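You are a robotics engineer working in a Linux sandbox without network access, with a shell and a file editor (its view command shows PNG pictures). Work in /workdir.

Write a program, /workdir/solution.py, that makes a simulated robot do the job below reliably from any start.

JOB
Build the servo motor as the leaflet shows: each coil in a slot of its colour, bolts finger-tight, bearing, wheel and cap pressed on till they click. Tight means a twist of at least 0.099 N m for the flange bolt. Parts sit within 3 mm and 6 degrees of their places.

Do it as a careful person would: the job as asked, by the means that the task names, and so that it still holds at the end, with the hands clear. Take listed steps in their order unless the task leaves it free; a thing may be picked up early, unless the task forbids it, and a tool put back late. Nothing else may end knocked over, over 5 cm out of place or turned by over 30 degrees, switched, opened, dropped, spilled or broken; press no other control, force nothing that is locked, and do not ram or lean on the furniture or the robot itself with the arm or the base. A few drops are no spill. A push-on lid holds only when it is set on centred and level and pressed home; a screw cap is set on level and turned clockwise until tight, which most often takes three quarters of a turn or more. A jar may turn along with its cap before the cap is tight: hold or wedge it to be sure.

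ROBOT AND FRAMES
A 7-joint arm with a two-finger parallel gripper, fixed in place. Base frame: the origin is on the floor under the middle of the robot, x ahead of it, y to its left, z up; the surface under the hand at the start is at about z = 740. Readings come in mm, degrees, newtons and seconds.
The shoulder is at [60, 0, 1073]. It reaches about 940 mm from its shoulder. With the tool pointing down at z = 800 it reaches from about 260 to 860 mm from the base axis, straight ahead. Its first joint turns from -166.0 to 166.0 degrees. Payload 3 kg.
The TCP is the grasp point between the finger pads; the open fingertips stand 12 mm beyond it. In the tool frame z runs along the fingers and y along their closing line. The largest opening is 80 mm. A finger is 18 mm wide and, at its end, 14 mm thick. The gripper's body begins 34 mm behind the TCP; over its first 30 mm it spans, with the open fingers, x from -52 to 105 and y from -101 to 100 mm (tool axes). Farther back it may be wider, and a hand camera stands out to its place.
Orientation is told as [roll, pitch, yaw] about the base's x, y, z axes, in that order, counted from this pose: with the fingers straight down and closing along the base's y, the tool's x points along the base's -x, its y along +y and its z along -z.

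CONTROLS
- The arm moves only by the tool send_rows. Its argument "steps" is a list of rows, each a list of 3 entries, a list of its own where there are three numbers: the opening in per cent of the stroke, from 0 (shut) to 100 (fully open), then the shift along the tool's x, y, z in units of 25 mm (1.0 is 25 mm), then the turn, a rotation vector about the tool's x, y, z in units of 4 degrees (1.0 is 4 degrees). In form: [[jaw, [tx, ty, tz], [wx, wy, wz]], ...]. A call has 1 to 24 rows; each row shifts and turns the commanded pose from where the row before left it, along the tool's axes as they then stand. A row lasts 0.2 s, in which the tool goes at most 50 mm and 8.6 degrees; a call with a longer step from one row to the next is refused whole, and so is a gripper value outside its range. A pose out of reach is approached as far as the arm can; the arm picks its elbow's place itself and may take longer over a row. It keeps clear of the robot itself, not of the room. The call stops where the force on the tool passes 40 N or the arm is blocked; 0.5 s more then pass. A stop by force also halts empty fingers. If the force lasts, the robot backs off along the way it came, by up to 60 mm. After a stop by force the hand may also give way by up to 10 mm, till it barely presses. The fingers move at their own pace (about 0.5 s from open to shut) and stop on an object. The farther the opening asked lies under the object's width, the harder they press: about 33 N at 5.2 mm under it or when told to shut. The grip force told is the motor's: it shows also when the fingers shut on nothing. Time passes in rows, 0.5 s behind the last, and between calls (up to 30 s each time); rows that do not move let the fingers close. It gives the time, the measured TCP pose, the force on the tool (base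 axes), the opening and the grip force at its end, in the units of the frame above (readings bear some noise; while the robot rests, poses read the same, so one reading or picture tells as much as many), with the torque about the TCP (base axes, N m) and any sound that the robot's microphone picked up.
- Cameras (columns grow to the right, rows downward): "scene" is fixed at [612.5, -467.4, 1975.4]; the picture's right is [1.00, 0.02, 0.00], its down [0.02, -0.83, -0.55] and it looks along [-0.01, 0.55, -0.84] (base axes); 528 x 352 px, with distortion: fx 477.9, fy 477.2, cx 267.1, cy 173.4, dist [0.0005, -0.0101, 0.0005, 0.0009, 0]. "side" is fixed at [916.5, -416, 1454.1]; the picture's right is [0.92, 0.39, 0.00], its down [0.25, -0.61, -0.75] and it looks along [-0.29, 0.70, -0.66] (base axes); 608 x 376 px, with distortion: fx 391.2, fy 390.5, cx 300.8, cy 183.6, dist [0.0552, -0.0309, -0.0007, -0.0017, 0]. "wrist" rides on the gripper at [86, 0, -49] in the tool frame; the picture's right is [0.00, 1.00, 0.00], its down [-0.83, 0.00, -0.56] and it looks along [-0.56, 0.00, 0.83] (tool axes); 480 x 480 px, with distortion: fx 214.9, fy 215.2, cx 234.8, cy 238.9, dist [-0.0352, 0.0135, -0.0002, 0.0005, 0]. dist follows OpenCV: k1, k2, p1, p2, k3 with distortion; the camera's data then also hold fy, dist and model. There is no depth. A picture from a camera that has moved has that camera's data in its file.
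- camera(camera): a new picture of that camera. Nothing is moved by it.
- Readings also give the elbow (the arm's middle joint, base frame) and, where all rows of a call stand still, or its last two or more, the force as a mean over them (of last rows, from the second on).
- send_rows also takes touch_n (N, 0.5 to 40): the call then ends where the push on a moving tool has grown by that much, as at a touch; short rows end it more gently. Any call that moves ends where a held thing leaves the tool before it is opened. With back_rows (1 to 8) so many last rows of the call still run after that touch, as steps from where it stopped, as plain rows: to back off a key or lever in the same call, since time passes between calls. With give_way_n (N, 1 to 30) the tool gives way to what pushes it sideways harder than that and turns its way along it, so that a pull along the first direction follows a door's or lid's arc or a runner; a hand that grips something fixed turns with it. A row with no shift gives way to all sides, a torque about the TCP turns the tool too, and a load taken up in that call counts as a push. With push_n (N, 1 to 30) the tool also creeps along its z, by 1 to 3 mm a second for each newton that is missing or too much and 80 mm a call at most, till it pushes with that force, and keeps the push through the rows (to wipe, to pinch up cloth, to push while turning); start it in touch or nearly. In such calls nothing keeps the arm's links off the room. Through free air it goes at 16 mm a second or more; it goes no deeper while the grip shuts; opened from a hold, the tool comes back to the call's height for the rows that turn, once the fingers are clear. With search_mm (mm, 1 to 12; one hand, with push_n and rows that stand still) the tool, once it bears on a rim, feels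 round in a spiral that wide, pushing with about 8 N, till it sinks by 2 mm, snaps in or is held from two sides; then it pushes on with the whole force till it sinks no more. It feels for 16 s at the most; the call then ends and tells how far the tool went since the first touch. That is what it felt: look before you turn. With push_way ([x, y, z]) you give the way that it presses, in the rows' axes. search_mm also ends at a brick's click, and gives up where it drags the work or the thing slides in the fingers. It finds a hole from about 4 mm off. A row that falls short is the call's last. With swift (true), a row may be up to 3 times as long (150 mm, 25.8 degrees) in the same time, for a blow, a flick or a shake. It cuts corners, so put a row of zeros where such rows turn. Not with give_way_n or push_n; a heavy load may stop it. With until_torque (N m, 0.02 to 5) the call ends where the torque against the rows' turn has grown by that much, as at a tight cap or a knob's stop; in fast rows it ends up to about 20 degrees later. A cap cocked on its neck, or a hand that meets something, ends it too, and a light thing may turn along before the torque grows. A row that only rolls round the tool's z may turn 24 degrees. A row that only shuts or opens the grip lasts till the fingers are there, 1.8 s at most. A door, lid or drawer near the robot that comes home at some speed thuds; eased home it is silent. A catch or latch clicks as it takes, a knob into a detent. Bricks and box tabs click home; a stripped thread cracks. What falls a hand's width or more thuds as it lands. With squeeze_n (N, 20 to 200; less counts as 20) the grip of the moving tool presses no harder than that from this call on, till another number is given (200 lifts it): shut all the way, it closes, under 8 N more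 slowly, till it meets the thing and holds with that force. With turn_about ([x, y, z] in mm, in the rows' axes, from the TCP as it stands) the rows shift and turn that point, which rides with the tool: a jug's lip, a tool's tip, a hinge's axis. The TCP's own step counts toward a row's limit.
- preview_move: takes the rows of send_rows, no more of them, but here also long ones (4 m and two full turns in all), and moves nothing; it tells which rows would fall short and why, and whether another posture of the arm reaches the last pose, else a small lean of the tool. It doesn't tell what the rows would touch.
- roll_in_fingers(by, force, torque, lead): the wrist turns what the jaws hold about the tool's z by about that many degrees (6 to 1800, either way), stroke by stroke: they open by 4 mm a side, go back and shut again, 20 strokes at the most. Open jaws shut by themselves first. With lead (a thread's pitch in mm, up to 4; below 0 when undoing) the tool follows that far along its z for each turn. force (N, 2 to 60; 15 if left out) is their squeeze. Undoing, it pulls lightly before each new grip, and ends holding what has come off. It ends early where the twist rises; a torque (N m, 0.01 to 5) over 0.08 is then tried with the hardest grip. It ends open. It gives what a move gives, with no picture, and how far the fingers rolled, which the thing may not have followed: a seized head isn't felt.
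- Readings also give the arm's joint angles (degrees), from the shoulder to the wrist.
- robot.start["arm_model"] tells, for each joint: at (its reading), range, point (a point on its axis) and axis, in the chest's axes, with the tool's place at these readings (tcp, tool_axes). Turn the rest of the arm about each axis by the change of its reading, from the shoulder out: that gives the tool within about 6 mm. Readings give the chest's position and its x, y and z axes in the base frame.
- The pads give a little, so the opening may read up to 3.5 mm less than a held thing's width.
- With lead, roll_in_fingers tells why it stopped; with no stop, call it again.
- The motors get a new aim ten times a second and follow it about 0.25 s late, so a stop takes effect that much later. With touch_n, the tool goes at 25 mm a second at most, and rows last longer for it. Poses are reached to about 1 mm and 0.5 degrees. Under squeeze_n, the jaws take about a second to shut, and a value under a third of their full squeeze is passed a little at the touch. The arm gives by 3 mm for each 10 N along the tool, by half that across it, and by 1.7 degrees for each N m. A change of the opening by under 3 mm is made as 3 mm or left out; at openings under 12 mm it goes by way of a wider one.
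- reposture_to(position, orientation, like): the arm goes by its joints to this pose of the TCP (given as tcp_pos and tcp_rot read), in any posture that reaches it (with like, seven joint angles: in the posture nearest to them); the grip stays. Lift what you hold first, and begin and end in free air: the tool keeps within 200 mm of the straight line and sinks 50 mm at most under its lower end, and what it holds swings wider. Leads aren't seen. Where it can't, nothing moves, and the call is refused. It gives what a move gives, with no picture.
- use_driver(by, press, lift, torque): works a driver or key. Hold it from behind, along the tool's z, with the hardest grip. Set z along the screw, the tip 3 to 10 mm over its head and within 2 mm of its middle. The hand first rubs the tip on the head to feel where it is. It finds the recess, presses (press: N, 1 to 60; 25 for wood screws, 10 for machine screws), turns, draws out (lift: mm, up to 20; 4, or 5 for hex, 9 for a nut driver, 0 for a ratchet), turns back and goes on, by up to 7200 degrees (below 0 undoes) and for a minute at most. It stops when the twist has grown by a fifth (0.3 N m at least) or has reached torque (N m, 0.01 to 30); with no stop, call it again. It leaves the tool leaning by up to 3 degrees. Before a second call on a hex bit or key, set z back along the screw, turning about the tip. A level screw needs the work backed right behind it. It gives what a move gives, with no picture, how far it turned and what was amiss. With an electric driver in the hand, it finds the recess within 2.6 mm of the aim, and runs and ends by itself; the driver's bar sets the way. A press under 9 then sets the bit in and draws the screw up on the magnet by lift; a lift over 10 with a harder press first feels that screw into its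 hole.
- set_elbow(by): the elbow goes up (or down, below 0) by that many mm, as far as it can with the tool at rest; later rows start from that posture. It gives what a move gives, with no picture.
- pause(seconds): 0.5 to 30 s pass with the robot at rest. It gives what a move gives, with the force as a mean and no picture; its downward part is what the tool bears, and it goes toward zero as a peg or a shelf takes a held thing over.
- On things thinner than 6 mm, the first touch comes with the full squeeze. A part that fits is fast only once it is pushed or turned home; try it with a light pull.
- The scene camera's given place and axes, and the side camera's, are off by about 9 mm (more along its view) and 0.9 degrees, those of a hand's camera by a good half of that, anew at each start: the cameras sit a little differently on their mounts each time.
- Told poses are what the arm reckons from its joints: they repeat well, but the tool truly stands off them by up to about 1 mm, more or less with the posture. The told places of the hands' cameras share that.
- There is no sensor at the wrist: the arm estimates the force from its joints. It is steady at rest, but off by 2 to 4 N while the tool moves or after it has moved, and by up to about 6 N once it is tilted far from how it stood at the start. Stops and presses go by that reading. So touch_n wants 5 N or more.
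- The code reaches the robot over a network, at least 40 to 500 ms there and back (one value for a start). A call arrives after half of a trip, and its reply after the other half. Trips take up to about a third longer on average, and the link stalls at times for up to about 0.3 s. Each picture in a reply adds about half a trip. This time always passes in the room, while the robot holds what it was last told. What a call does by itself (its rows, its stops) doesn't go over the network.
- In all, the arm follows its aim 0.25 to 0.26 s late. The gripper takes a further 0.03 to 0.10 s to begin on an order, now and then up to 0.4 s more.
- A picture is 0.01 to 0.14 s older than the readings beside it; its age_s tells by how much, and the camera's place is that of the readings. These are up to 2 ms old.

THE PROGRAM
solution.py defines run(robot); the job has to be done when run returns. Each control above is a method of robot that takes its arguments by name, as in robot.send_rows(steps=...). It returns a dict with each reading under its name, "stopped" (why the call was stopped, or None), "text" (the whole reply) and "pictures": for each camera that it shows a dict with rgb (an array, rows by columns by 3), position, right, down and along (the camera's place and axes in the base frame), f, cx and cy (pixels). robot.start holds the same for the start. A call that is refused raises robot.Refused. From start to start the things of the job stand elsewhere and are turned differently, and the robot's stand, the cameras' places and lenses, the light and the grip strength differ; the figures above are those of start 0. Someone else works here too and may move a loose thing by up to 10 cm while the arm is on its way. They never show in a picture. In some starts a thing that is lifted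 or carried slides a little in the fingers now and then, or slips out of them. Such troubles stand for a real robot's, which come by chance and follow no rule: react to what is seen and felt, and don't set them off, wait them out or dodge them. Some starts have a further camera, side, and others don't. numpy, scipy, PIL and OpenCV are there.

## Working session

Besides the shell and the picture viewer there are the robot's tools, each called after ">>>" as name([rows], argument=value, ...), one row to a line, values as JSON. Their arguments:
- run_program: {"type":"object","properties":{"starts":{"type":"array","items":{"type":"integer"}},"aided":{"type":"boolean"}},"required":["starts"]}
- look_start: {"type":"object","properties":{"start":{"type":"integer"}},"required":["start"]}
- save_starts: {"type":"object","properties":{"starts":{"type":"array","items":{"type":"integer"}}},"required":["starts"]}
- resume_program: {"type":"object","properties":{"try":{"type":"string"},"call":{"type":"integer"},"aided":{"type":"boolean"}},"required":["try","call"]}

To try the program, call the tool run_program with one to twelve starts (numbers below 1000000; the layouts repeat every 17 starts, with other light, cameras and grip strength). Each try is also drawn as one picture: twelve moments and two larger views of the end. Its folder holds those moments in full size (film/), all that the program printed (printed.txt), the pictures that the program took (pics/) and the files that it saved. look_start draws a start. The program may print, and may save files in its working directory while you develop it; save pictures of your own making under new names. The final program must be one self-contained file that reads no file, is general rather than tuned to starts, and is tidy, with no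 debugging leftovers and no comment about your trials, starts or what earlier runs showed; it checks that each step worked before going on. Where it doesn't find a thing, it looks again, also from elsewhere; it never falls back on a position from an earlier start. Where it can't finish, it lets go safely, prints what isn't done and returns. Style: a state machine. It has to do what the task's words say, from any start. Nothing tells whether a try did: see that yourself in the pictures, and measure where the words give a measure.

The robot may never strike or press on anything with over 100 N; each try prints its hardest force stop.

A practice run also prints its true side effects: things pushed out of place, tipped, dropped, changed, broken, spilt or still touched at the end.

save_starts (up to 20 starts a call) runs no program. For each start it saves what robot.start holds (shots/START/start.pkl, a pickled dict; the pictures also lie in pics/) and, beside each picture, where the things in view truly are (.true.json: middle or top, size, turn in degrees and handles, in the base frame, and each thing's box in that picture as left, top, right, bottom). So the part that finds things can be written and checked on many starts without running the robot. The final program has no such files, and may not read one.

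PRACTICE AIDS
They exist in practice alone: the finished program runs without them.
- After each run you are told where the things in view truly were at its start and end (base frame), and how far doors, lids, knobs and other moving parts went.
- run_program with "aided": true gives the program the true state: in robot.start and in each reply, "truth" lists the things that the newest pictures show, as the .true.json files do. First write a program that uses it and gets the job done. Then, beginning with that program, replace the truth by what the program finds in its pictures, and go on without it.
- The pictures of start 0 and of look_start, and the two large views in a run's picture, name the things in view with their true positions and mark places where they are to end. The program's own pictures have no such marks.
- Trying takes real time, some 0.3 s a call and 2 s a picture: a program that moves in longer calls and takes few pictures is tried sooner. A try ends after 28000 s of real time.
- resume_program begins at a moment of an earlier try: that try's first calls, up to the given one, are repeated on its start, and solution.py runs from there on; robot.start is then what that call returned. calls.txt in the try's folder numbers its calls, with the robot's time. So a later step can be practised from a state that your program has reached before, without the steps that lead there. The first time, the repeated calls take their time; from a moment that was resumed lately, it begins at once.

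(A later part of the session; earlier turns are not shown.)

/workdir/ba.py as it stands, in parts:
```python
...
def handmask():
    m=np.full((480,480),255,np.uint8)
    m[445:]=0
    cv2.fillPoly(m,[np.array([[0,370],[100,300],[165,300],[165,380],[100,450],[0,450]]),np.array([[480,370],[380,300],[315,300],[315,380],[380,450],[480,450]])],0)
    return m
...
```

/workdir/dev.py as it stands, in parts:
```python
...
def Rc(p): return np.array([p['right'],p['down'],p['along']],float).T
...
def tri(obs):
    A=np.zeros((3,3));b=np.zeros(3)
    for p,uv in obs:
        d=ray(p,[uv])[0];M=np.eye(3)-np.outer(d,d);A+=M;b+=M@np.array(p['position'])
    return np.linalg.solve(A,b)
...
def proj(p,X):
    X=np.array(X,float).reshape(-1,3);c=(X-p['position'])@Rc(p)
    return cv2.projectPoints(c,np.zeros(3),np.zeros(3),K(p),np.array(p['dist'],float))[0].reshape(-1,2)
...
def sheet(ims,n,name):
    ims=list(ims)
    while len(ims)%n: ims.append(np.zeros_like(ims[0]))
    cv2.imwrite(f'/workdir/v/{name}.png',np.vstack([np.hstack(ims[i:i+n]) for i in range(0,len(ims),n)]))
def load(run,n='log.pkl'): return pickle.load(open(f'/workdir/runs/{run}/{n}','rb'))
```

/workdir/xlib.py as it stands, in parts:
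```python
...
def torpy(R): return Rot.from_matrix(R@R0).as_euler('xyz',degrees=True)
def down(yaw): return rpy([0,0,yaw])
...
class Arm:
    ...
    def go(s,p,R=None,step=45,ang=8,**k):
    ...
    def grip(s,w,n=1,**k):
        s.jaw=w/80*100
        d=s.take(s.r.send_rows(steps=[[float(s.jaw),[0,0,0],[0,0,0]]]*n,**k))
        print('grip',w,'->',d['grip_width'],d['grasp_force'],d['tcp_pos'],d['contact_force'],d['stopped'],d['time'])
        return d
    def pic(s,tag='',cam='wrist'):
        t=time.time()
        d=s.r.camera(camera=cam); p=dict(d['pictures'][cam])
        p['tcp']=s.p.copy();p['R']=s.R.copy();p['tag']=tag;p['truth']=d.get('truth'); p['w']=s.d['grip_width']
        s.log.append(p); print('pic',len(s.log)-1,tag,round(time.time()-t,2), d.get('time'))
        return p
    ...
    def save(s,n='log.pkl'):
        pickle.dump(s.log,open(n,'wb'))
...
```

View /workdir/v/a.png

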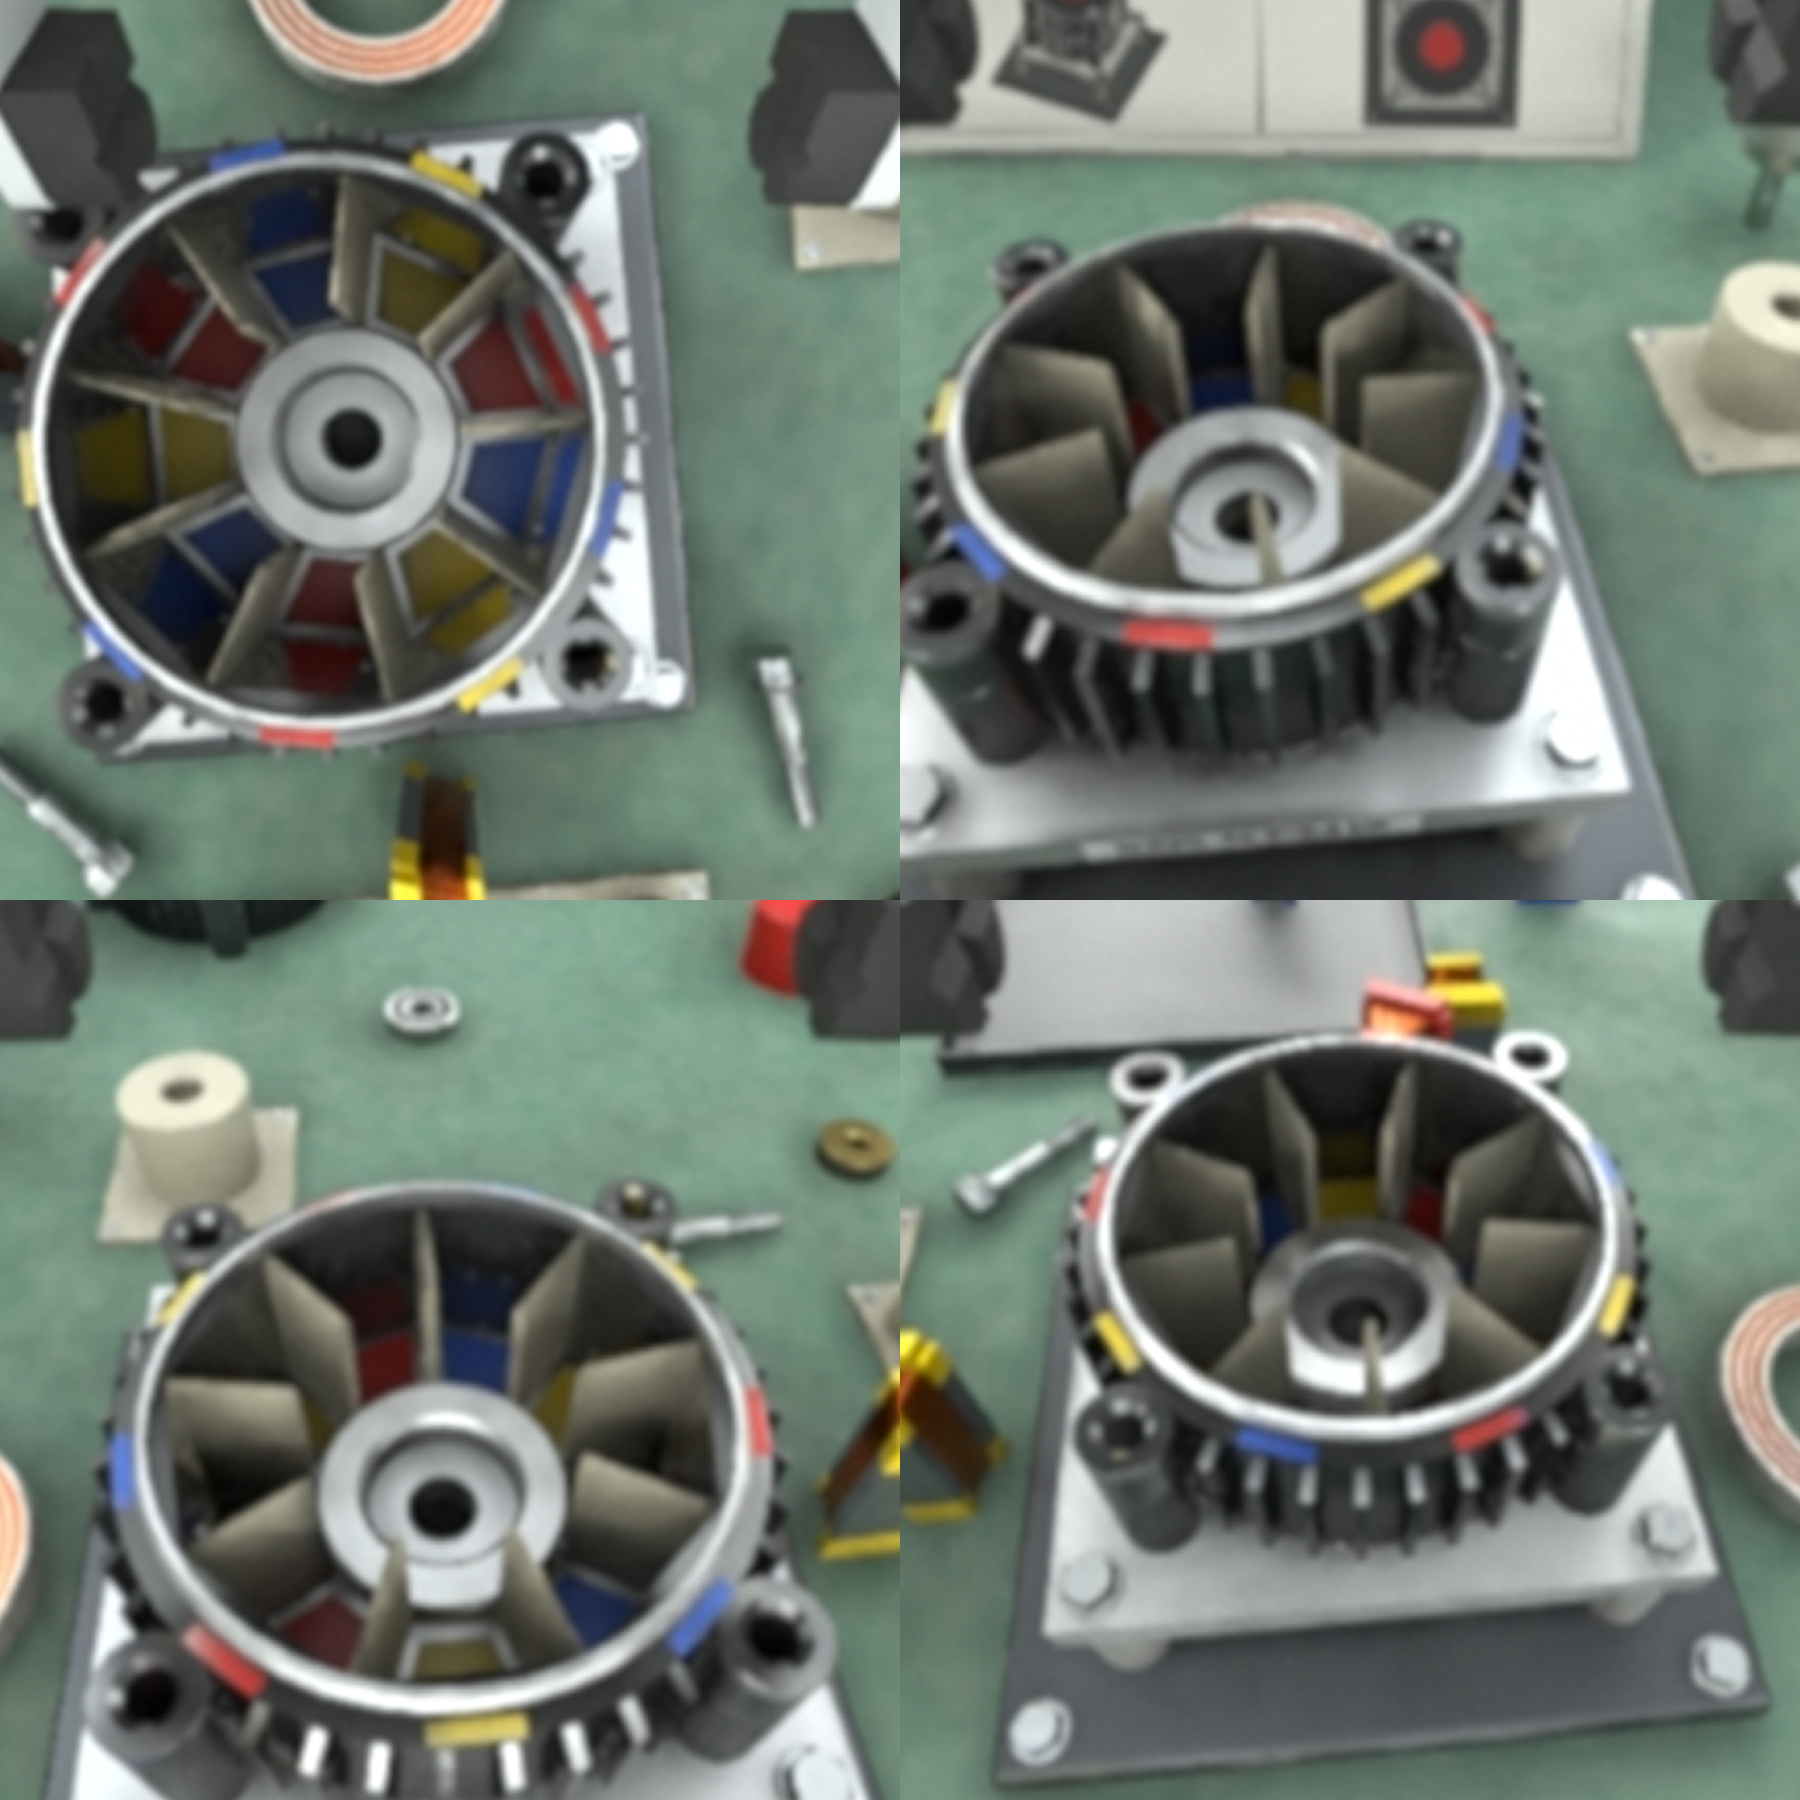

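```bash
cd /workdir; cat > meas.py <<'EOF'
from dev import *
from scipy.optimize import minimize
from ba import handmask
HM=handmask()
def fproj(p,X):
    c=(X-p['position'])@Rc(p);x=c[...,0]/c[...,2];y=c[...,1]/c[...,2];k=p['dist'];r=x*x+y*y;s=1+k[0]*r+k[1]*r*r
    return np.stack([p['f']*(x*s+2*k[2]*x*y+k[3]*(r+2*x*x))+p['cx'],p['fy']*(y*s+k[2]*(r+2*y*y)+2*k[3]*x*y)+p['cy']],-1)
def samp(im,uv):
    sh=uv.shape[:-1];u=uv.reshape(-1,2).astype(np.float32);n=len(u);pad=(-n)%1000
    u=np.r_[u,np.zeros((pad,2),np.float32)].reshape(-1,1000,2)
    o=cv2.remap(im,u,None,cv2.INTER_LINEAR);return o.reshape((-1,)+im.shape[2:])[:n].reshape(sh+im.shape[2:])
def grads(p):
    if 'g' not in p:
        f=np.sqrt(p['rgb'].astype(np.float32))
        p['g']=(cv2.Scharr(f,-1,1,0)*(HM>0)[...,None]/32,cv2.Scharr(f,-1,0,1)*(HM>0)[...,None]/32)
    return p['g']
def circ(L,c,r,z,n=48):
    r,z=np.broadcast_arrays(np.array(r,float),np.array(z,float));a=np.arange(n)*2*np.pi/n;tot=0
    for p in L:
        X=np.stack([c[0]+r[...,None]*np.cos(a),c[1]+r[...,None]*np.sin(a),z[...,None]+0*a],-1)
        u=fproj(p,X);t=np.roll(u,1,-2)-np.roll(u,-1,-2);t/=np.linalg.norm(t,axis=-1,keepdims=True)+1e-9
        gx,gy=grads(p);g=samp(gx,u)*t[...,1:]-samp(gy,u)*t[...,:1]
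        tot=tot+np.sqrt(np.linalg.norm(g,axis=-1)).mean(-1)
    return tot/len(L)
def fitc(L,c,r,z):
    x=np.array([*c[:2],r,z],float)
    o=minimize(lambda x:-circ(L,x[:2],x[2],x[3],96),x,method='Nelder-Mead',options=dict(initial_simplex=np.vstack([x,x+np.eye(4)*1.]),xatol=.02,fatol=1e-4))
    return o.x.round(2),round(-o.fun,2)
def hough(L,c,rmax,z0,z1,st=.25):
    r,z=np.meshgrid(np.arange(1,rmax,st),np.arange(z1,z0,-st));H=circ(L,c,r,z)
    from scipy.ndimage import maximum_filter,gaussian_filter
    G=gaussian_filter(H,1);pk=np.argwhere((G==maximum_filter(G,9)));pk=sorted(pk,key=lambda k:-G[tuple(k)])[:14]
    print([(float(r[tuple(k)]),float(z[tuple(k)]),round(float(G[tuple(k)]),2)) for k in pk])
    return H
def near(L,X,d):
    o=[]
    for p in L:
        v=np.array(X)-p['position'];u=fproj(p,np.array(X,float))
        if np.linalg.norm(v)<d and v@p['along']>0 and 30<u[0]<450 and 30<u[1]<420 and HM[int(u[1]),int(u[0])]: o.append(p)
    return o
def ortho(L,c,z,half,st,yaw=0,f=np.median):
    a,b=np.meshgrid(np.arange(-half,half,st),np.arange(half,-half,-st));y=np.radians(yaw)
    X=np.stack([c[0]+a*np.cos(y)-b*np.sin(y),c[1]+a*np.sin(y)+b*np.cos(y),z+0*a],-1)
    return f([cv2.remap(p['rgb'],fproj(p,X).astype(np.float32),None,cv2.INTER_CUBIC) for p in L],0).astype(np.uint8)[:,:,::-1].copy()
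def uncrop(p,X,rad,size,px):
    u=proj(p,X)[0];d=np.linalg.norm(np.array(X)-p['position']);s=size/2/(215*rad/d)
    return u+((size-1-np.array(px,float))-size/2)/s
EOF
python3 -c "
from meas import *
L=load('003_start34','ba.pkl');X=[615,300,815]
def T(*o): return tri([(L[i],uncrop(L[i],X,95,900,px)) for i,px in o]).round(1)
print('hole',T((0,(352,438)),(2,(345,520)),(6,(443,608))))
print('lug',T((0,(590,665)),(2,(603,560)),(6,(635,302))))
print('lug',T((0,(105,700)),(2,(45,605)),(6,(770,735))))
print('lug',T((0,(545,178)),(2,(528,242)),(6,(205,335))))
print('red',T((0,(297,737)),(2,(268,637)),(6,(757,520))))
print('plate corner',T((2,(730,790)),(14,(148,735))),)
print('base corner',T((0,(695,708)),(0,(695,708)),(14,(97,880))))
"
```

```text
hole [600.9 319.3 789. ]
lug [601.  254.  832.3]
lug [535.8 319.8 830.4]
lug [666.7 319.  830.7]
red [555.  287.1 831.6]
plate corner [601.5 220.8 788.4]
base corner [601.6 192.4 749.8]
```

```bash
cd /workdir; python3 -c "
from meas import *
ims=[]
for run in ('003_start34','003_start17'):
  L=load(run,'ba.pkl');L=near(L[:19],[601,319,820],200)
  c,_=fitc(L,[601,319],53,833);print(c,_)
  H=hough(L,c,70,770,845)
  for l in ([601,254],[535.8,319.8],[666.7,319],[601,384.5]): print(fitc(L,l,4,831),fitc(L,l,9,831))
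  ims.append(cv2.applyColorMap(cv2.resize(np.clip((H-H.min())/(H.max()-H.min())*255,0,255).astype(np.uint8),(600,600)),cv2.COLORMAP_JET))
  if run.endswith('34'):
    for z in (831,823,790,749.5): ims.append(ortho(L,c,z,100,1/3,45))
sheet(ims,3,'a')
"
```

```text
[601.05 319.49  50.7  834.79] 1.9
[(6.75, 789.5, 1.95), (50.75, 834.75, 1.86), (52.75, 831.0, 1.55), (25.5, 799.75, 1.48), (53.75, 835.0, 1.37), (17.25, 795.75, 1.19), (58.0, 831.0, 1.15), (62.0, 819.75, 1.1), (62.25, 823.0, 1.1), (29.5, 792.5, 1.06), (15.5, 791.25, 0.96), (18.5, 784.25, 0.95), (1.75, 775.0, 0.94), (11.5, 803.75, 0.93)]
(array([601.  , 253.54,   3.46, 829.56]), np.float64(1.58)) (array([600.97, 253.89,   8.85, 830.96]), np.float64(1.01))
(array([535.24, 319.54,   3.38, 829.76]), np.float64(1.76)) (array([535.17, 319.59,   8.82, 831.26]), np.float64(1.1))
(array([667.01, 319.45,   3.39, 829.55]), np.float64(1.63)) (array([666.84, 319.33,   8.84, 831.14]), np.float64(0.98))
(array([600.94, 385.14,   3.45, 830.18]), np.float64(1.7)) (array([601.  , 385.43,   8.91, 831.14]), np.float64(1.08))
[602.17 317.04  52.09 834.81] 1.78
[(7.25, 789.25, 1.8), (52.0, 835.0, 1.74), (25.5, 799.75, 1.37), (61.5, 823.0, 1.19), (16.75, 798.25, 1.16), (1.0, 771.25, 1.14), (62.75, 812.0, 1.07), (3.25, 776.5, 1.04), (19.5, 782.25, 1.01), (7.75, 770.25, 1.01), (20.0, 772.5, 1.0), (17.5, 786.5, 1.0), (10.25, 806.25, 0.97), (27.75, 783.5, 0.95)]
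(array([600.78, 251.58,   3.77, 829.89]), np.float64(1.83)) (array([599.86, 255.18,   9.01, 831.95]), np.float64(1.14))
(array([534.96, 317.64,   3.73, 829.82]), np.float64(2.01)) (array([534.91, 317.49,   8.74, 831.58]), np.float64(1.26))
(array([666.84, 317.5 ,   3.73, 829.69]), np.float64(1.94)) (array([664.1 , 316.59,  10.96, 831.34]), np.float64(1.08))
(array([600.88, 383.49,   3.7 , 829.9 ]), np.float64(2.02)) (array([600.87, 383.72,   8.78, 831.27]), np.float64(1.27))
```

View /workdir/v/a.png

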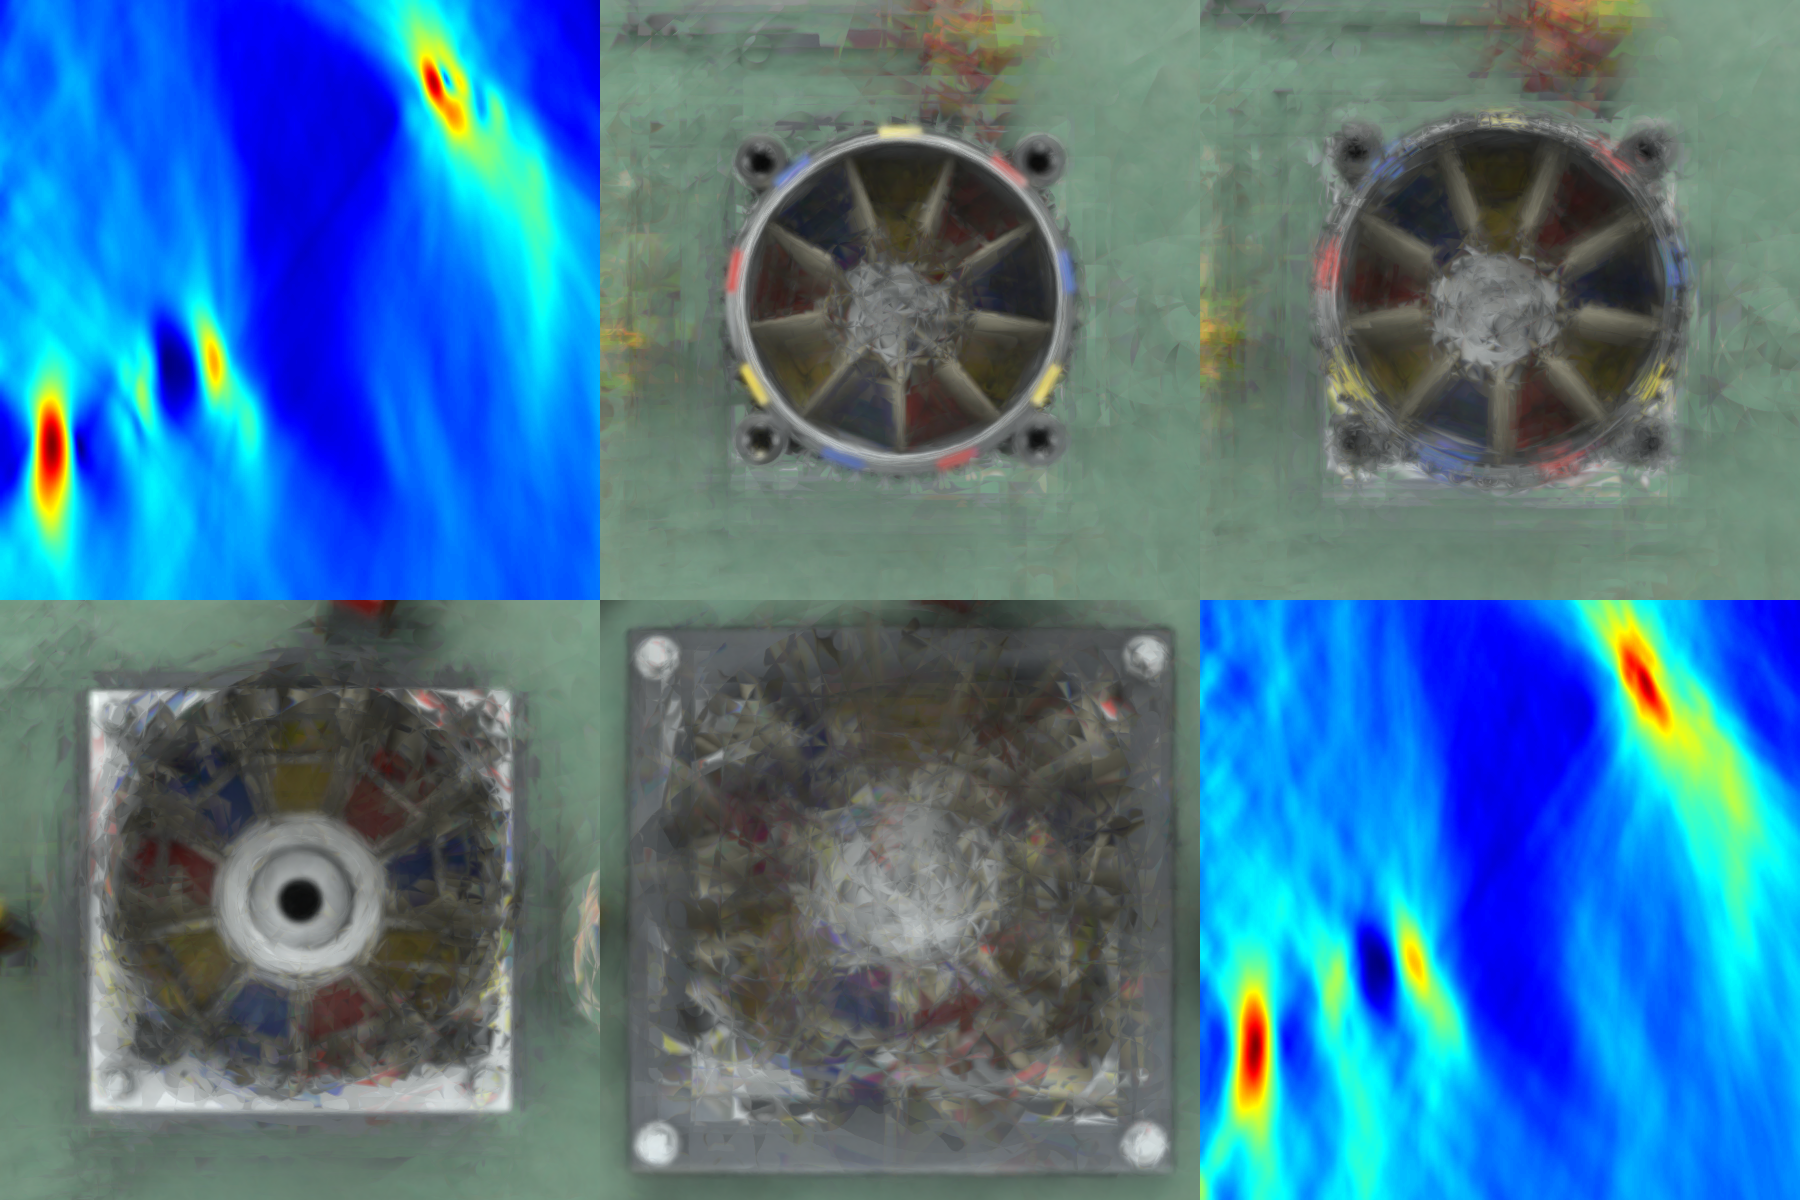

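```bash
cd /workdir; python3 -c "
from meas import *
for run in ('003_start34','003_start0'):
  A=load(run,'ba.pkl')
  print('=====',run)
  for nm,c,r,z,d,rm,z1 in [('ring',[714,410],40,753,330,45,760),('bear',[777,123],16,750,260,20,756),('cap',[680,-35],26,776,260,32,785),('wheel',[592,84],14,746,260,18,752),('stand',[757,247],21,775,280,30,785),('rack',[551,153],9.5,770,260,14,778),('rotor',[873,292],25,815,300,28,885),('rear',[946,93],20,792,400,70,796)]:
    L=near(A,c+[z],d)
    if not L: continue
    a,b=np.meshgrid(np.arange(-16,16.1,1),np.arange(-16,16.1,1))
    best=max((circ(L,[c[0]+x,c[1]+y],r,z+dz,24),x,y,dz) for x in range(-16,17,2) for y in range(-16,17,2) for dz in (-6,-3,0,3,6))
    x,_=fitc(L,[c[0]+best[1],c[1]+best[2]],r,z+best[3]);print(nm,len(L),x,_)
    hough(L,x,rm,738,z1)
" 2>&1 | cut -c1-230
```

```text
===== 003_start34
ring 16 [713.98 411.46  40.86 753.41] 1.38
[(26.75, 753.25, 1.48), (40.75, 753.5, 1.36), (35.75, 741.25, 0.93), (39.0, 738.75, 0.88), (23.75, 738.25, 0.72), (33.0, 753.75, 0.66), (34.75, 753.75, 0.66), (13.75, 746.0, 0.52), (13.5, 744.5, 0.52), (7.75, 738.25, 0.44), (4.0, 
bear 2 [777.07 123.58  15.1  745.56] 1.58
[(5.75, 747.75, 2.04), (7.25, 745.25, 1.74), (13.0, 748.5, 1.73), (9.25, 748.5, 1.72), (7.5, 751.0, 1.64), (1.0, 740.75, 1.55), (15.0, 745.5, 1.53), (9.25, 742.75, 1.5), (2.25, 738.25, 1.5), (2.75, 756.0, 1.46), (16.0, 747.75, 1.4
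cap 5 [671.06 -31.81  25.97 771.85] 1.17
[(26.0, 772.0, 1.15), (27.5, 742.25, 0.7), (27.75, 752.25, 0.69), (2.25, 782.25, 0.35), (1.0, 782.0, 0.35), (10.25, 785.0, 0.34), (1.0, 759.5, 0.32), (17.0, 785.0, 0.31), (17.5, 755.0, 0.3), (16.75, 753.0, 0.3), (19.75, 751.75, 0.
wheel 8 [590.79  86.63  14.15 748.18] 1.41
[(3.75, 747.75, 1.89), (14.25, 748.25, 1.37), (14.0, 739.75, 0.91), (4.0, 738.25, 0.89), (9.0, 738.25, 0.79)]
stand 11 [774.14 252.45  22.04 779.46] 1.12
[(6.5, 778.75, 1.74), (22.0, 779.5, 1.1), (1.5, 771.0, 1.09), (1.0, 779.75, 0.67), (9.25, 764.0, 0.55), (22.0, 743.75, 0.54), (1.0, 754.0, 0.53), (12.5, 760.0, 0.52), (20.0, 738.25, 0.5), (29.75, 756.5, 0.47), (15.25, 764.75, 0.46
rack 11 [538.85 155.39  10.98 772.51] 1.29
[(4.0, 771.5, 1.77), (11.0, 772.5, 1.26), (1.0, 767.25, 1.23), (7.75, 777.25, 0.91), (10.75, 742.25, 0.75), (13.75, 748.5, 0.65), (11.5, 762.0, 0.65), (11.5, 752.0, 0.63), (11.25, 757.5, 0.61), (13.75, 738.25, 0.55), (1.0, 748.25,
rotor 4 [872.81 293.48  25.12 820.49] 1.22
[(1.0, 877.25, 1.27), (3.5, 879.0, 1.22), (25.25, 820.5, 1.2), (5.25, 867.0, 1.16), (1.0, 868.0, 1.14), (1.0, 864.75, 1.07), (21.25, 821.0, 0.85), (7.25, 847.25, 0.8), (5.0, 848.75, 0.79), (8.0, 821.25, 0.78), (3.75, 817.25, 0.72)
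rear 5 [945.21  93.88  22.05 789.98] 1.42
[(6.25, 791.0, 1.82), (1.75, 788.5, 1.54), (22.0, 790.0, 1.4), (1.0, 795.0, 1.35), (57.5, 776.25, 1.04), (10.75, 781.75, 0.99), (1.0, 754.25, 0.93), (14.0, 796.0, 0.91), (22.25, 778.25, 0.89), (21.0, 770.25, 0.87), (1.5, 776.75, 0
===== 003_start0
ring 14 [714.75 409.51  40.64 752.69] 1.5
[(27.0, 752.5, 1.61), (40.5, 752.75, 1.45), (38.25, 753.0, 1.07), (36.25, 742.25, 1.05), (39.75, 740.0, 0.98), (25.75, 743.0, 0.98), (26.75, 741.0, 0.97), (34.75, 753.0, 0.86), (33.0, 753.0, 0.86), (23.75, 738.25, 0.79), (22.5, 74
bear 2 [778.3  122.08  15.77 748.22] 1.83
[(6.0, 747.75, 2.22), (13.0, 748.75, 2.03), (9.0, 748.75, 1.97), (7.25, 745.75, 1.91), (7.5, 750.5, 1.85), (15.0, 746.25, 1.82), (15.75, 748.25, 1.76), (2.0, 738.75, 1.7), (9.25, 752.75, 1.65), (1.0, 740.75, 1.56), (13.75, 743.75,
cap 4 [671.95 -33.75  25.9  771.93] 1.26
[(26.0, 772.0, 1.23), (26.0, 739.5, 0.71), (27.25, 748.0, 0.63), (27.25, 744.0, 0.63), (27.5, 751.25, 0.63), (27.0, 757.75, 0.61), (31.5, 751.5, 0.54), (1.0, 759.75, 0.46), (1.0, 741.0, 0.43), (1.75, 781.75, 0.42), (3.5, 761.25, 0
wheel 8 [591.7   85.12  13.86 748.85] 1.72
[(4.0, 748.25, 2.1), (13.75, 748.75, 1.66), (13.75, 740.0, 1.04), (4.25, 738.25, 0.96), (9.25, 740.0, 0.82)]
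stand 9 [775.28 250.52  22.03 778.47] 1.26
[(6.75, 777.75, 1.93), (22.0, 778.5, 1.22), (1.5, 769.75, 0.99), (2.25, 785.0, 0.82), (22.0, 742.75, 0.73), (1.0, 753.75, 0.57), (9.5, 762.75, 0.55), (12.5, 759.5, 0.54), (15.0, 764.0, 0.52), (13.0, 766.75, 0.51), (5.25, 758.75, 0
rack 12 [542.45 156.52   7.63 772.55] 1.11
[(1.0, 771.75, 1.28), (4.0, 777.25, 1.12), (7.5, 772.5, 1.09), (1.0, 763.25, 1.03), (3.5, 767.0, 0.99), (10.75, 777.5, 0.81), (13.75, 744.0, 0.74), (11.0, 749.75, 0.74), (7.0, 763.5, 0.71), (10.25, 759.0, 0.68), (13.75, 773.5, 0.6
rotor 2 [873.64 291.42  24.74 820.5 ] 1.2
[(1.0, 867.5, 1.51), (1.0, 865.0, 1.46), (1.0, 877.5, 1.42), (5.0, 866.75, 1.38), (3.5, 878.5, 1.37), (1.0, 879.5, 1.34), (24.75, 820.5, 1.17), (8.0, 821.25, 0.95), (2.25, 844.75, 0.93), (1.0, 845.75, 0.93), (1.0, 815.25, 0.9), (2
rear 2 [946.18  92.18  22.21 789.73] 1.48
[(6.5, 790.75, 2.17), (1.0, 789.0, 1.76), (1.0, 792.25, 1.71), (1.0, 777.5, 1.48), (22.0, 789.75, 1.46), (1.0, 779.0, 1.4), (1.0, 755.25, 1.24), (15.5, 786.75, 1.18), (11.0, 782.25, 1.15), (13.25, 794.5, 1.1), (7.75, 796.0, 1.07),
```

```bash
cd /workdir
cat >> xlib.py <<'EOF'
import builtins
_LOG=open('log.txt','w')
def print(*a,**k): builtins.print(*a,file=_LOG,flush=True)
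def fine(A,p,R,n=3,tol=.3):
    p=np.array(p,float)
    for i in range(n):
        d=A.go(p,R)
        if d['stopped'] or (np.linalg.norm(A.p-p)<tol and np.degrees(Rot.from_matrix(A.R.T@R).magnitude())<.25): break
    return d
def truth(A,c,name=None):
    T=A.d.get('truth') or []
    T=[t for t in T if name is None or name in t['name']]
    return min(T,key=lambda t:np.linalg.norm(np.array(t['centre'][:len(c)])-c)) if T else None
def txt(d): print('   TEXT',' | '.join(l for l in d['text'].split('\n') if not l.startswith(('chest','elbow','joint','tcp_rot'))))
def yawfor(yaw,p,sym=360):
    "the equivalent yaw nearest to the middle of the last joint's range"
    mid=np.degrees(np.arctan2(p[1],p[0]-60))+45
    return mid+(yaw-mid+sym/2)%sym-sym/2
def goyaw(A,p,yaw,**k):
    y0=torpy(A.R)[2];mid=np.degrees(np.arctan2(A.p[1],A.p[0]-60))+45;y0=mid+(y0-mid+180)%360-180
    n=int(np.ceil(abs(yaw-y0)/150));p0=A.p.copy()
    for i in range(1,n): A.go(p0+(np.array(p)-p0)*i/n,down(y0+(yaw-y0)*i/n))
    return A.go(p,down(yaw),**k)
EOF
cat > e3.py <<'EOF'
M=np.array([601.0,318.3,740])
def run(robot):
    A=Arm(robot)
    coils=[((353,674),42,'r'),((223,598),149,'r'),((359,252),-91,'y'),((527,227),136,'y'),((252,390),40,'b'),((489,594),-49,'b'),((392,505),51,'b')]
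    slots={'y':[135,255,15],'b':[175,295,55],'r':[215,335,95]}
    for k,(c,cy,col) in enumerate(coils):
        print('=== coil',c,col)
        s=slots[col].pop(0);u=np.array([np.cos(np.radians(s)),np.sin(np.radians(s)),0])
        best=min((90,-90),key=lambda o:max(abs(yawfor(cy+o,c)-yawfor(0,c,1e-6)),abs(yawfor(s+o,M)-yawfor(0,M,1e-6))))
        gy=yawfor(cy+best,c);py=yawfor(s+best,M)
        A.jaw=50
        goyaw(A,[*c,900],gy)
        zt=744 if c[0]==392 else 740
        fine(A,[*c,zt+85],down(gy),n=4);A.pic('pre')
        fine(A,[*c,zt+58],down(gy))
        txt(A.grip(0));A.pic('grip')
        A.go([*c,910]);A.pic('held');print(truth(A,c,'coil'))
        P=M+u*39.5
        goyaw(A,P+[0,0,170],py);fine(A,P+[0,0,160],down(py));A.pic('above')
        print(P,truth(A,P[:2],'coil'))
        txt(A.go(P+[0,0,100],down(py),step=10,touch_n=8));A.pic('in');print(truth(A,P[:2],'coil'))
        A.grip(30,2);A.go(A.p+[0,0,60]);A.pic('out');print(truth(A,P[:2],'coil'))
    A.save()
EOF
cat xlib.py e3.py > solution.py
```

```text
(no output)
```

>>> run_program(starts=[0], aided=true)

```text
start 0: the program ran to its end; ended at 168 s after 164 calls; force stops 0; side effects: none; picture: runs/004_start0/film.png
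truly, at the start (base frame, mm): red coil middle [539.0, 412.0, 771.0], turned 109.0 degrees; yellow coil middle [359.0, 252.0, 771.0], turned -91.0 degrees; blue coil middle [252.0, 390.0, 771.0], turned 40.0 degrees; red coil middle [353.0, 674.0, 771.0], turned 42.0 degrees; yellow coil middle [536.0, 447.0, 772.0], turned -45.0 degrees; blue coil middle [392.0, 505.0, 774.0], turned 51.0 degrees; red coil middle [223.0, 598.0, 771.0], turned 149.0 degrees; yellow coil middle [527.0, 227.0, 771.0], turned 136.0 degrees; blue coil middle [489.0, 594.0, 771.0], turned -49.0 degrees; servo rotor middle [873.0, 292.0, 810.0], turned -6.0 degrees; busbar ring middle [714.0, 410.0, 747.0], turned 64.0 degrees; rear housing middle [946.0, 93.0, 766.0], turned 6.0 degrees; sealed bearing middle [777.0, 123.0, 745.0], turned -57.0 degrees; flange bolt middle [177.0, 467.0, 746.0], turned -151.0 degrees; flange bolt middle [613.0, 160.0, 746.0], turned -30.0 degrees; flange bolt middle [450.0, 319.0, 746.0], turned 20.0 degrees
truly, at the end (base frame, mm): red coil middle [539.0, 412.0, 771.0], turned 109.0 degrees; yellow coil middle [574.0, 344.0, 823.0], turned 135.0 degrees; blue coil middle [564.0, 321.0, 823.0], turned 175.0 degrees; red coil middle [570.0, 296.0, 823.0], turned -145.0 degrees; yellow coil middle [536.0, 447.0, 772.0], turned -45.0 degrees; blue coil middle [623.0, 348.0, 823.0], turned 55.0 degrees; red coil middle [635.0, 303.0, 823.0], turned -25.0 degrees; yellow coil middle [591.0, 282.0, 823.0], turned -105.0 degrees; blue coil middle [617.0, 284.0, 823.0], turned -65.0 degrees; servo rotor middle [873.0, 292.0, 810.0], turned -6.0 degrees; busbar ring middle [714.0, 410.0, 747.0], turned 64.0 degrees; rear housing middle [946.0, 93.0, 766.0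], turned 6.0 degrees; sealed bearing middle [777.0, 123.0, 745.0], turned -57.0 degrees; flange bolt middle [177.0, 467.0, 746.0], turned -151.0 degrees; flange bolt middle [613.0, 160.0, 746.0], turned -30.0 degrees; flange bolt middle [450.0, 319.0, 746.0], turned 20.0 degrees
```

```bash
cd /workdir; head -60 runs/004_start0/log.txt | cut -c1-260
```

```text
=== coil (353, 674) r
go [353 674 900] -> [353.6, 674.4, 899.7] [0.1, -0.1, 131.8] err [ 0.1  0.1 -0.2] F [0.6, -0.7, -1.0] w 40.2 None t 4.2 [] 3.31
go [353. 674. 825.] -> [352.6, 674.7, 826.4] [-0.4, -0.1, 132.4] err [-0.4  0.1  0.4] F [-0.9, -3.2, -0.8] w 40.2 None t 5.2 [] 0.86
go [353. 674. 825.] -> [352.4, 673.5, 824.1] [0.0, 0.3, 131.8] err [ 0.  -0.3 -0.2] F [-1.4, -2.9, -1.9] w 40.2 None t 6.1 [] 1.43
go [353. 674. 825.] -> [353.6, 673.9, 824.3] [0.5, 0.0, 131.8] err [ 0.5  0.  -0.2] F [-1.5, -0.2, -1.9] w 40.2 None t 6.9 [] 0.65
go [353. 674. 825.] -> [352.5, 674.0, 825.7] [-0.3, 0.0, 131.9] err [-0.3 -0.  -0.1] F [0.4, -0.1, -0.7] w 40.2 None t 7.7 [] 0.68
pic 0 pre 2.33 None
go [353. 674. 798.] -> [353.3, 674.3, 797.7] [0.4, 0.0, 132.4] err [ 0.4 -0.   0.4] F [-0.5, -1.0, -0.5] w 40.2 None t 8.7 [] 0.79
go [353. 674. 798.] -> [353.4, 674.1, 797.6] [-0.4, -0.1, 131.8] err [-0.4  0.1 -0.2] F [0.0, 0.4, -0.4] w 40.2 None t 9.6 [] 0.68
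go [353. 674. 798.] -> [352.8, 673.1, 797.9] [0.1, -0.1, 131.9] err [ 0.1  0.1 -0.1] F [0.4, 1.0, 0.2] w 40.2 None t 10.4 [] 0.76
grip 0 -> 20.3 33.5 [352.8, 673.0, 798.1] [0.2, 0.4, 1.3] None 11.4
   TEXT time: 11.4 | tcp_pos: [352.8, 673.0, 798.1] | contact_force: [0.2, 0.4, 1.3] | mean force: [0.37, 0.72, 0.75] | moment: [-0.2, 0.02, -0.06] | grip_width: 20.3 | grasp_force: 33.5
pic 1 grip 1.16 None
go [353 674 910] -> [352.5, 674.5, 910.1] [0.1, -0.1, 131.9] err [0. 0. 0.] F [1.2, -1.1, -2.3] w 20.3 None t 12.9 [] 1.81
pic 2 held 1.07 None
{'name': 'red coil', 'centre': [352.0, 675.0, 882.0], 'size': [21.0, 31.0, 61.0], 'yaw': 42.0, 'tilt': 1, 'foot_top_z': [852.0, 913.0]}
go [460.6 485.1 910. ] -> [460.0, 485.9, 909.9] [0.0, 0.0, 38.6] err [0.   0.   0.15] F [0.1, -2.4, -4.0] w 20.3 None t 16.1 [] 4.62
go [568.6 295.6 910. ] -> [569.6, 294.6, 910.9] [0.3, -0.1, -54.8] err [0.3 0.1 0.2] F [1.3, -0.9, -2.2] w 20.3 None t 19.3 [] 5.31
go [568.6 295.6 900. ] -> [568.3, 295.9, 899.8] [-0.2, 0.2, -55.3] err [-0.2 -0.2 -0.3] F [-0.4, -0.5, -1.7] w 20.3 None t 20.1 [] 1.27
go [568.6 295.6 900. ] -> [568.4, 296.0, 900.1] [-0.1, 0.1, -55.3] err [-0.1 -0.1 -0.3] F [-0.3, -0.8, -2.0] w 20.3 None t 20.9 [] 1.13
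go [568.6 295.6 900. ] -> [568.3, 296.2, 899.7] [0.3, -0.1, -54.8] err [0.3 0.1 0.2] F [1.1, -1.7, -2.4] w 20.3 None t 21.7 [] 1.13
pic 3 above 2.22 None
[568.64349425 295.64373076 740.        ] {'name': 'red coil', 'centre': [568.0, 296.0, 872.0], 'size': [21.0, 31.0, 61.0], 'yaw': -144.0, 'tilt': 0, 'foot_top_z': [842.0, 903.0]}
go [568.6 295.6 840. ] -> [569.6, 295.7, 888.9] [0.5, -0.1, -55.0] err [0.5 0.1 0. ] F [1.2, -0.2, -1.8] w 20.3 stopped in row 2: the force on the tool changed by as much as was asked; the commanded pose now lies on the row's line, as far along as the tool got
   TEXT time: 23.3 | tcp_pos: [569.6, 295.7, 888.9] | contact_force: [1.2, -0.2, -1.8] | moment: [0.29, 0.07, -0.14] | grip_width: 20.3 | grasp_force: 32.8 | stopped in row 2: the force on the tool changed by as much as was asked; the commanded pose now lies o
pic 4 in 1.2 None
{'name': 'red coil', 'centre': [570.0, 296.0, 861.0], 'size': [21.0, 31.0, 61.0], 'yaw': -145.0, 'tilt': 0, 'foot_top_z': [830.0, 891.0]}
grip 30 -> 30.4 0.1 [569.0, 295.3, 888.5] [1.0, -0.3, -2.5] None 24.5
go [569.  295.3 948.5] -> [568.8, 295.4, 948.1] [-0.1, -0.3, -54.6] err [-0.1 -0.  -0. ] F [1.5, -1.5, -1.6] w 30.4 None t 25.5 [] 0.76
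pic 5 out 1.21 None
{'name': 'red coil', 'centre': [570.0, 296.0, 823.0], 'size': [21.0, 31.0, 61.0], 'yaw': -145.0, 'tilt': 0, 'foot_top_z': [792.0, 853.0]}
=== coil (223, 598) r
go [395.9 446.7 924. ] -> [396.7, 446.5, 925.0] [0.0, -0.1, 92.3] err [0.  0.1 0.1] F [-0.3, -1.1, -1.6] w 40.2 None t 30.1 [] 3.53
go [223 598 900] -> [224.1, 599.2, 900.0] [0.3, -0.2, -121.2] err [ 0.3  0.2 -0.2] F [0.2, -0.7, -2.1] w 40.2 None t 34.5 [] 4.02
go [223. 598. 825.] -> [222.3, 598.0, 825.8] [-0.2, 0.2, -120.9] err [-0.2 -0.2  0.1] F [0.7, -0.2, -1.4] w 40.2 None t 35.5 [] 0.91
go [223. 598. 825.] -> [222.9, 598.1, 824.6] [0.0, -0.2, -120.9] err [0.  0.2 0.1] F [0.0, 0.4, -2.0] w 40.2 None t 36.3 [] 1.35
go [223. 598. 825.] -> [222.8, 598.1, 824.7] [0.0, -0.2, -120.9] err [0.  0.2 0.1] F [0.0, 0.5, -1.9] w 40.2 None t 37.1 [] 0.67
go [223. 598. 825.] -> [222.9, 598.0, 824.8] [-0.3, 0.2, -121.4] err [-0.3 -0.2 -0.4] F [-0.9, 0.3, -1.5] w 40.2 None t 37.9 [] 0.65
pic 6 pre 1.21 None
go [223. 598. 798.] -> [223.2, 598.2, 798.5] [0.5, 0.1, -120.9] err [ 0.5 -0.1  0.1] F [1.4, -0.2, -1.6] w 40.2 None t 38.9 [] 0.74
go [223. 598. 798.] -> [223.0, 598.0, 798.3] [0.0, -0.2, -120.9] err [0.  0.2 0.1] F [1.7, -1.0, -0.8] w 40.2 None t 39.7 [] 0.71
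grip 0 -> 20.3 32.5 [223.0, 597.7, 798.1] [1.0, -1.1, -0.5] None 40.7
   TEXT time: 40.7 | tcp_pos: [223.0, 597.7, 798.1] | contact_force: [1.0, -1.1, -0.5] | mean force: [1.17, -0.92, -0.44] | moment: [-0.01, 0.15, -0.16] | grip_width: 20.3 | grasp_force: 32.5
pic 7 grip 1.51 None
go [223 598 910] -> [223.1, 597.4, 909.5] [-0.2, 0.2, -120.9] err [0. 0. 0.] F [-0.3, -0.3, -1.5] w 20.3 None t 42.1 [] 2.1
pic 8 held 1.44 None
{'name': 'red coil', 'centre': [223.0, 598.0, 882.0], 'size': [21.0, 31.0, 61.0], 'yaw': 149.0, 'tilt': 0, 'foot_top_z': [852.0, 913.0]}
go [429.9 449.5 909.8] -> [430.0, 449.7, 909.8] [0.3, -0.2, 152.3] err [0.3  0.2  0.25] F [1.3, 1.3, -3.4] w 20.3 None t 45.0 [] 4.65
go [636.8 301.6 910. ] -> [635.7, 300.9, 910.4] [-0.3, -0.2, 65.1] err [-0.3  0.2  0.1] F [0.4, -1.0, -3.5] w 20.3 None t 47.9 [] 4.36
go [636.8 301.6 900. ] -> [637.0, 301.8, 899.8] [0.2, 0.0, 64.5] err [ 0.2  0.  -0.5] F [1.5, -1.6, -2.2] w 20.3 None t 48.6 [] 1.95
go [636.8 301.6 900. ] -> [636.9, 301.7, 900.3] [0.2, 0.0, 65.0] err [0.2 0.  0. ] F [1.9, -0.7, -2.8] w 20.3 None t 49.5 [] 1.2
go [636.8 301.6 900. ] -> [636.9, 301.7, 899.8] [-0.4, 0.2, 65.0] err [-0.4 -0.2  0. ] F [2.0, 0.1, -3.5] w 20.3 None t 50.3 [] 1.11
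pic 9 above 1.51 None
[636.79915759 301.60657866 740.        ] {'name': 'red coil', 'centre': [636.0, 301.0, 872.0], 'size': [21.0, 31.0, 61.0], 'yaw': -25.0, 'tilt': 0, 'foot_top_z': [842.0, 903.0]}
go [636.8 301.6 840. ] -> [635.6, 301.4, 887.4] [0.2, 0.0, 65.1] err [ 0.2 -0.   0.1] F [-1.4, -1.7, -2.5] w 20.3 stopped in row 2: the force on the tool changed by as much as was asked; the commanded pose now lies on the row's line, as far along as the tool g
   TEXT time: 51.9 | tcp_pos: [635.6, 301.4, 887.4] | contact_force: [-1.4, -1.7, -2.5] | moment: [0.08, -0.07, -0.01] | grip_width: 20.3 | grasp_force: 33.1 | stopped in row 2: the force on the tool changed by as much as was asked; the commanded pose now lies
pic 10 in 1.36 None
{'name': 'red coil', 'centre': [635.0, 301.0, 860.0], 'size': [21.0, 31.0, 61.0], 'yaw': -25.0, 'tilt': 0, 'foot_top_z': [829.0, 891.0]}
grip 30 -> 30.4 0.1 [636.6, 301.5, 887.5] [-0.1, -0.8, -1.6] None 53.2
go [636.6 301.5 947.5] -> [636.3, 301.0, 947.7] [0.1, 0.0, 65.0] err [0. 0. 0.] F [0.3, -0.1, -1.7] w 30.4 None t 54.2 [] 1.57
```

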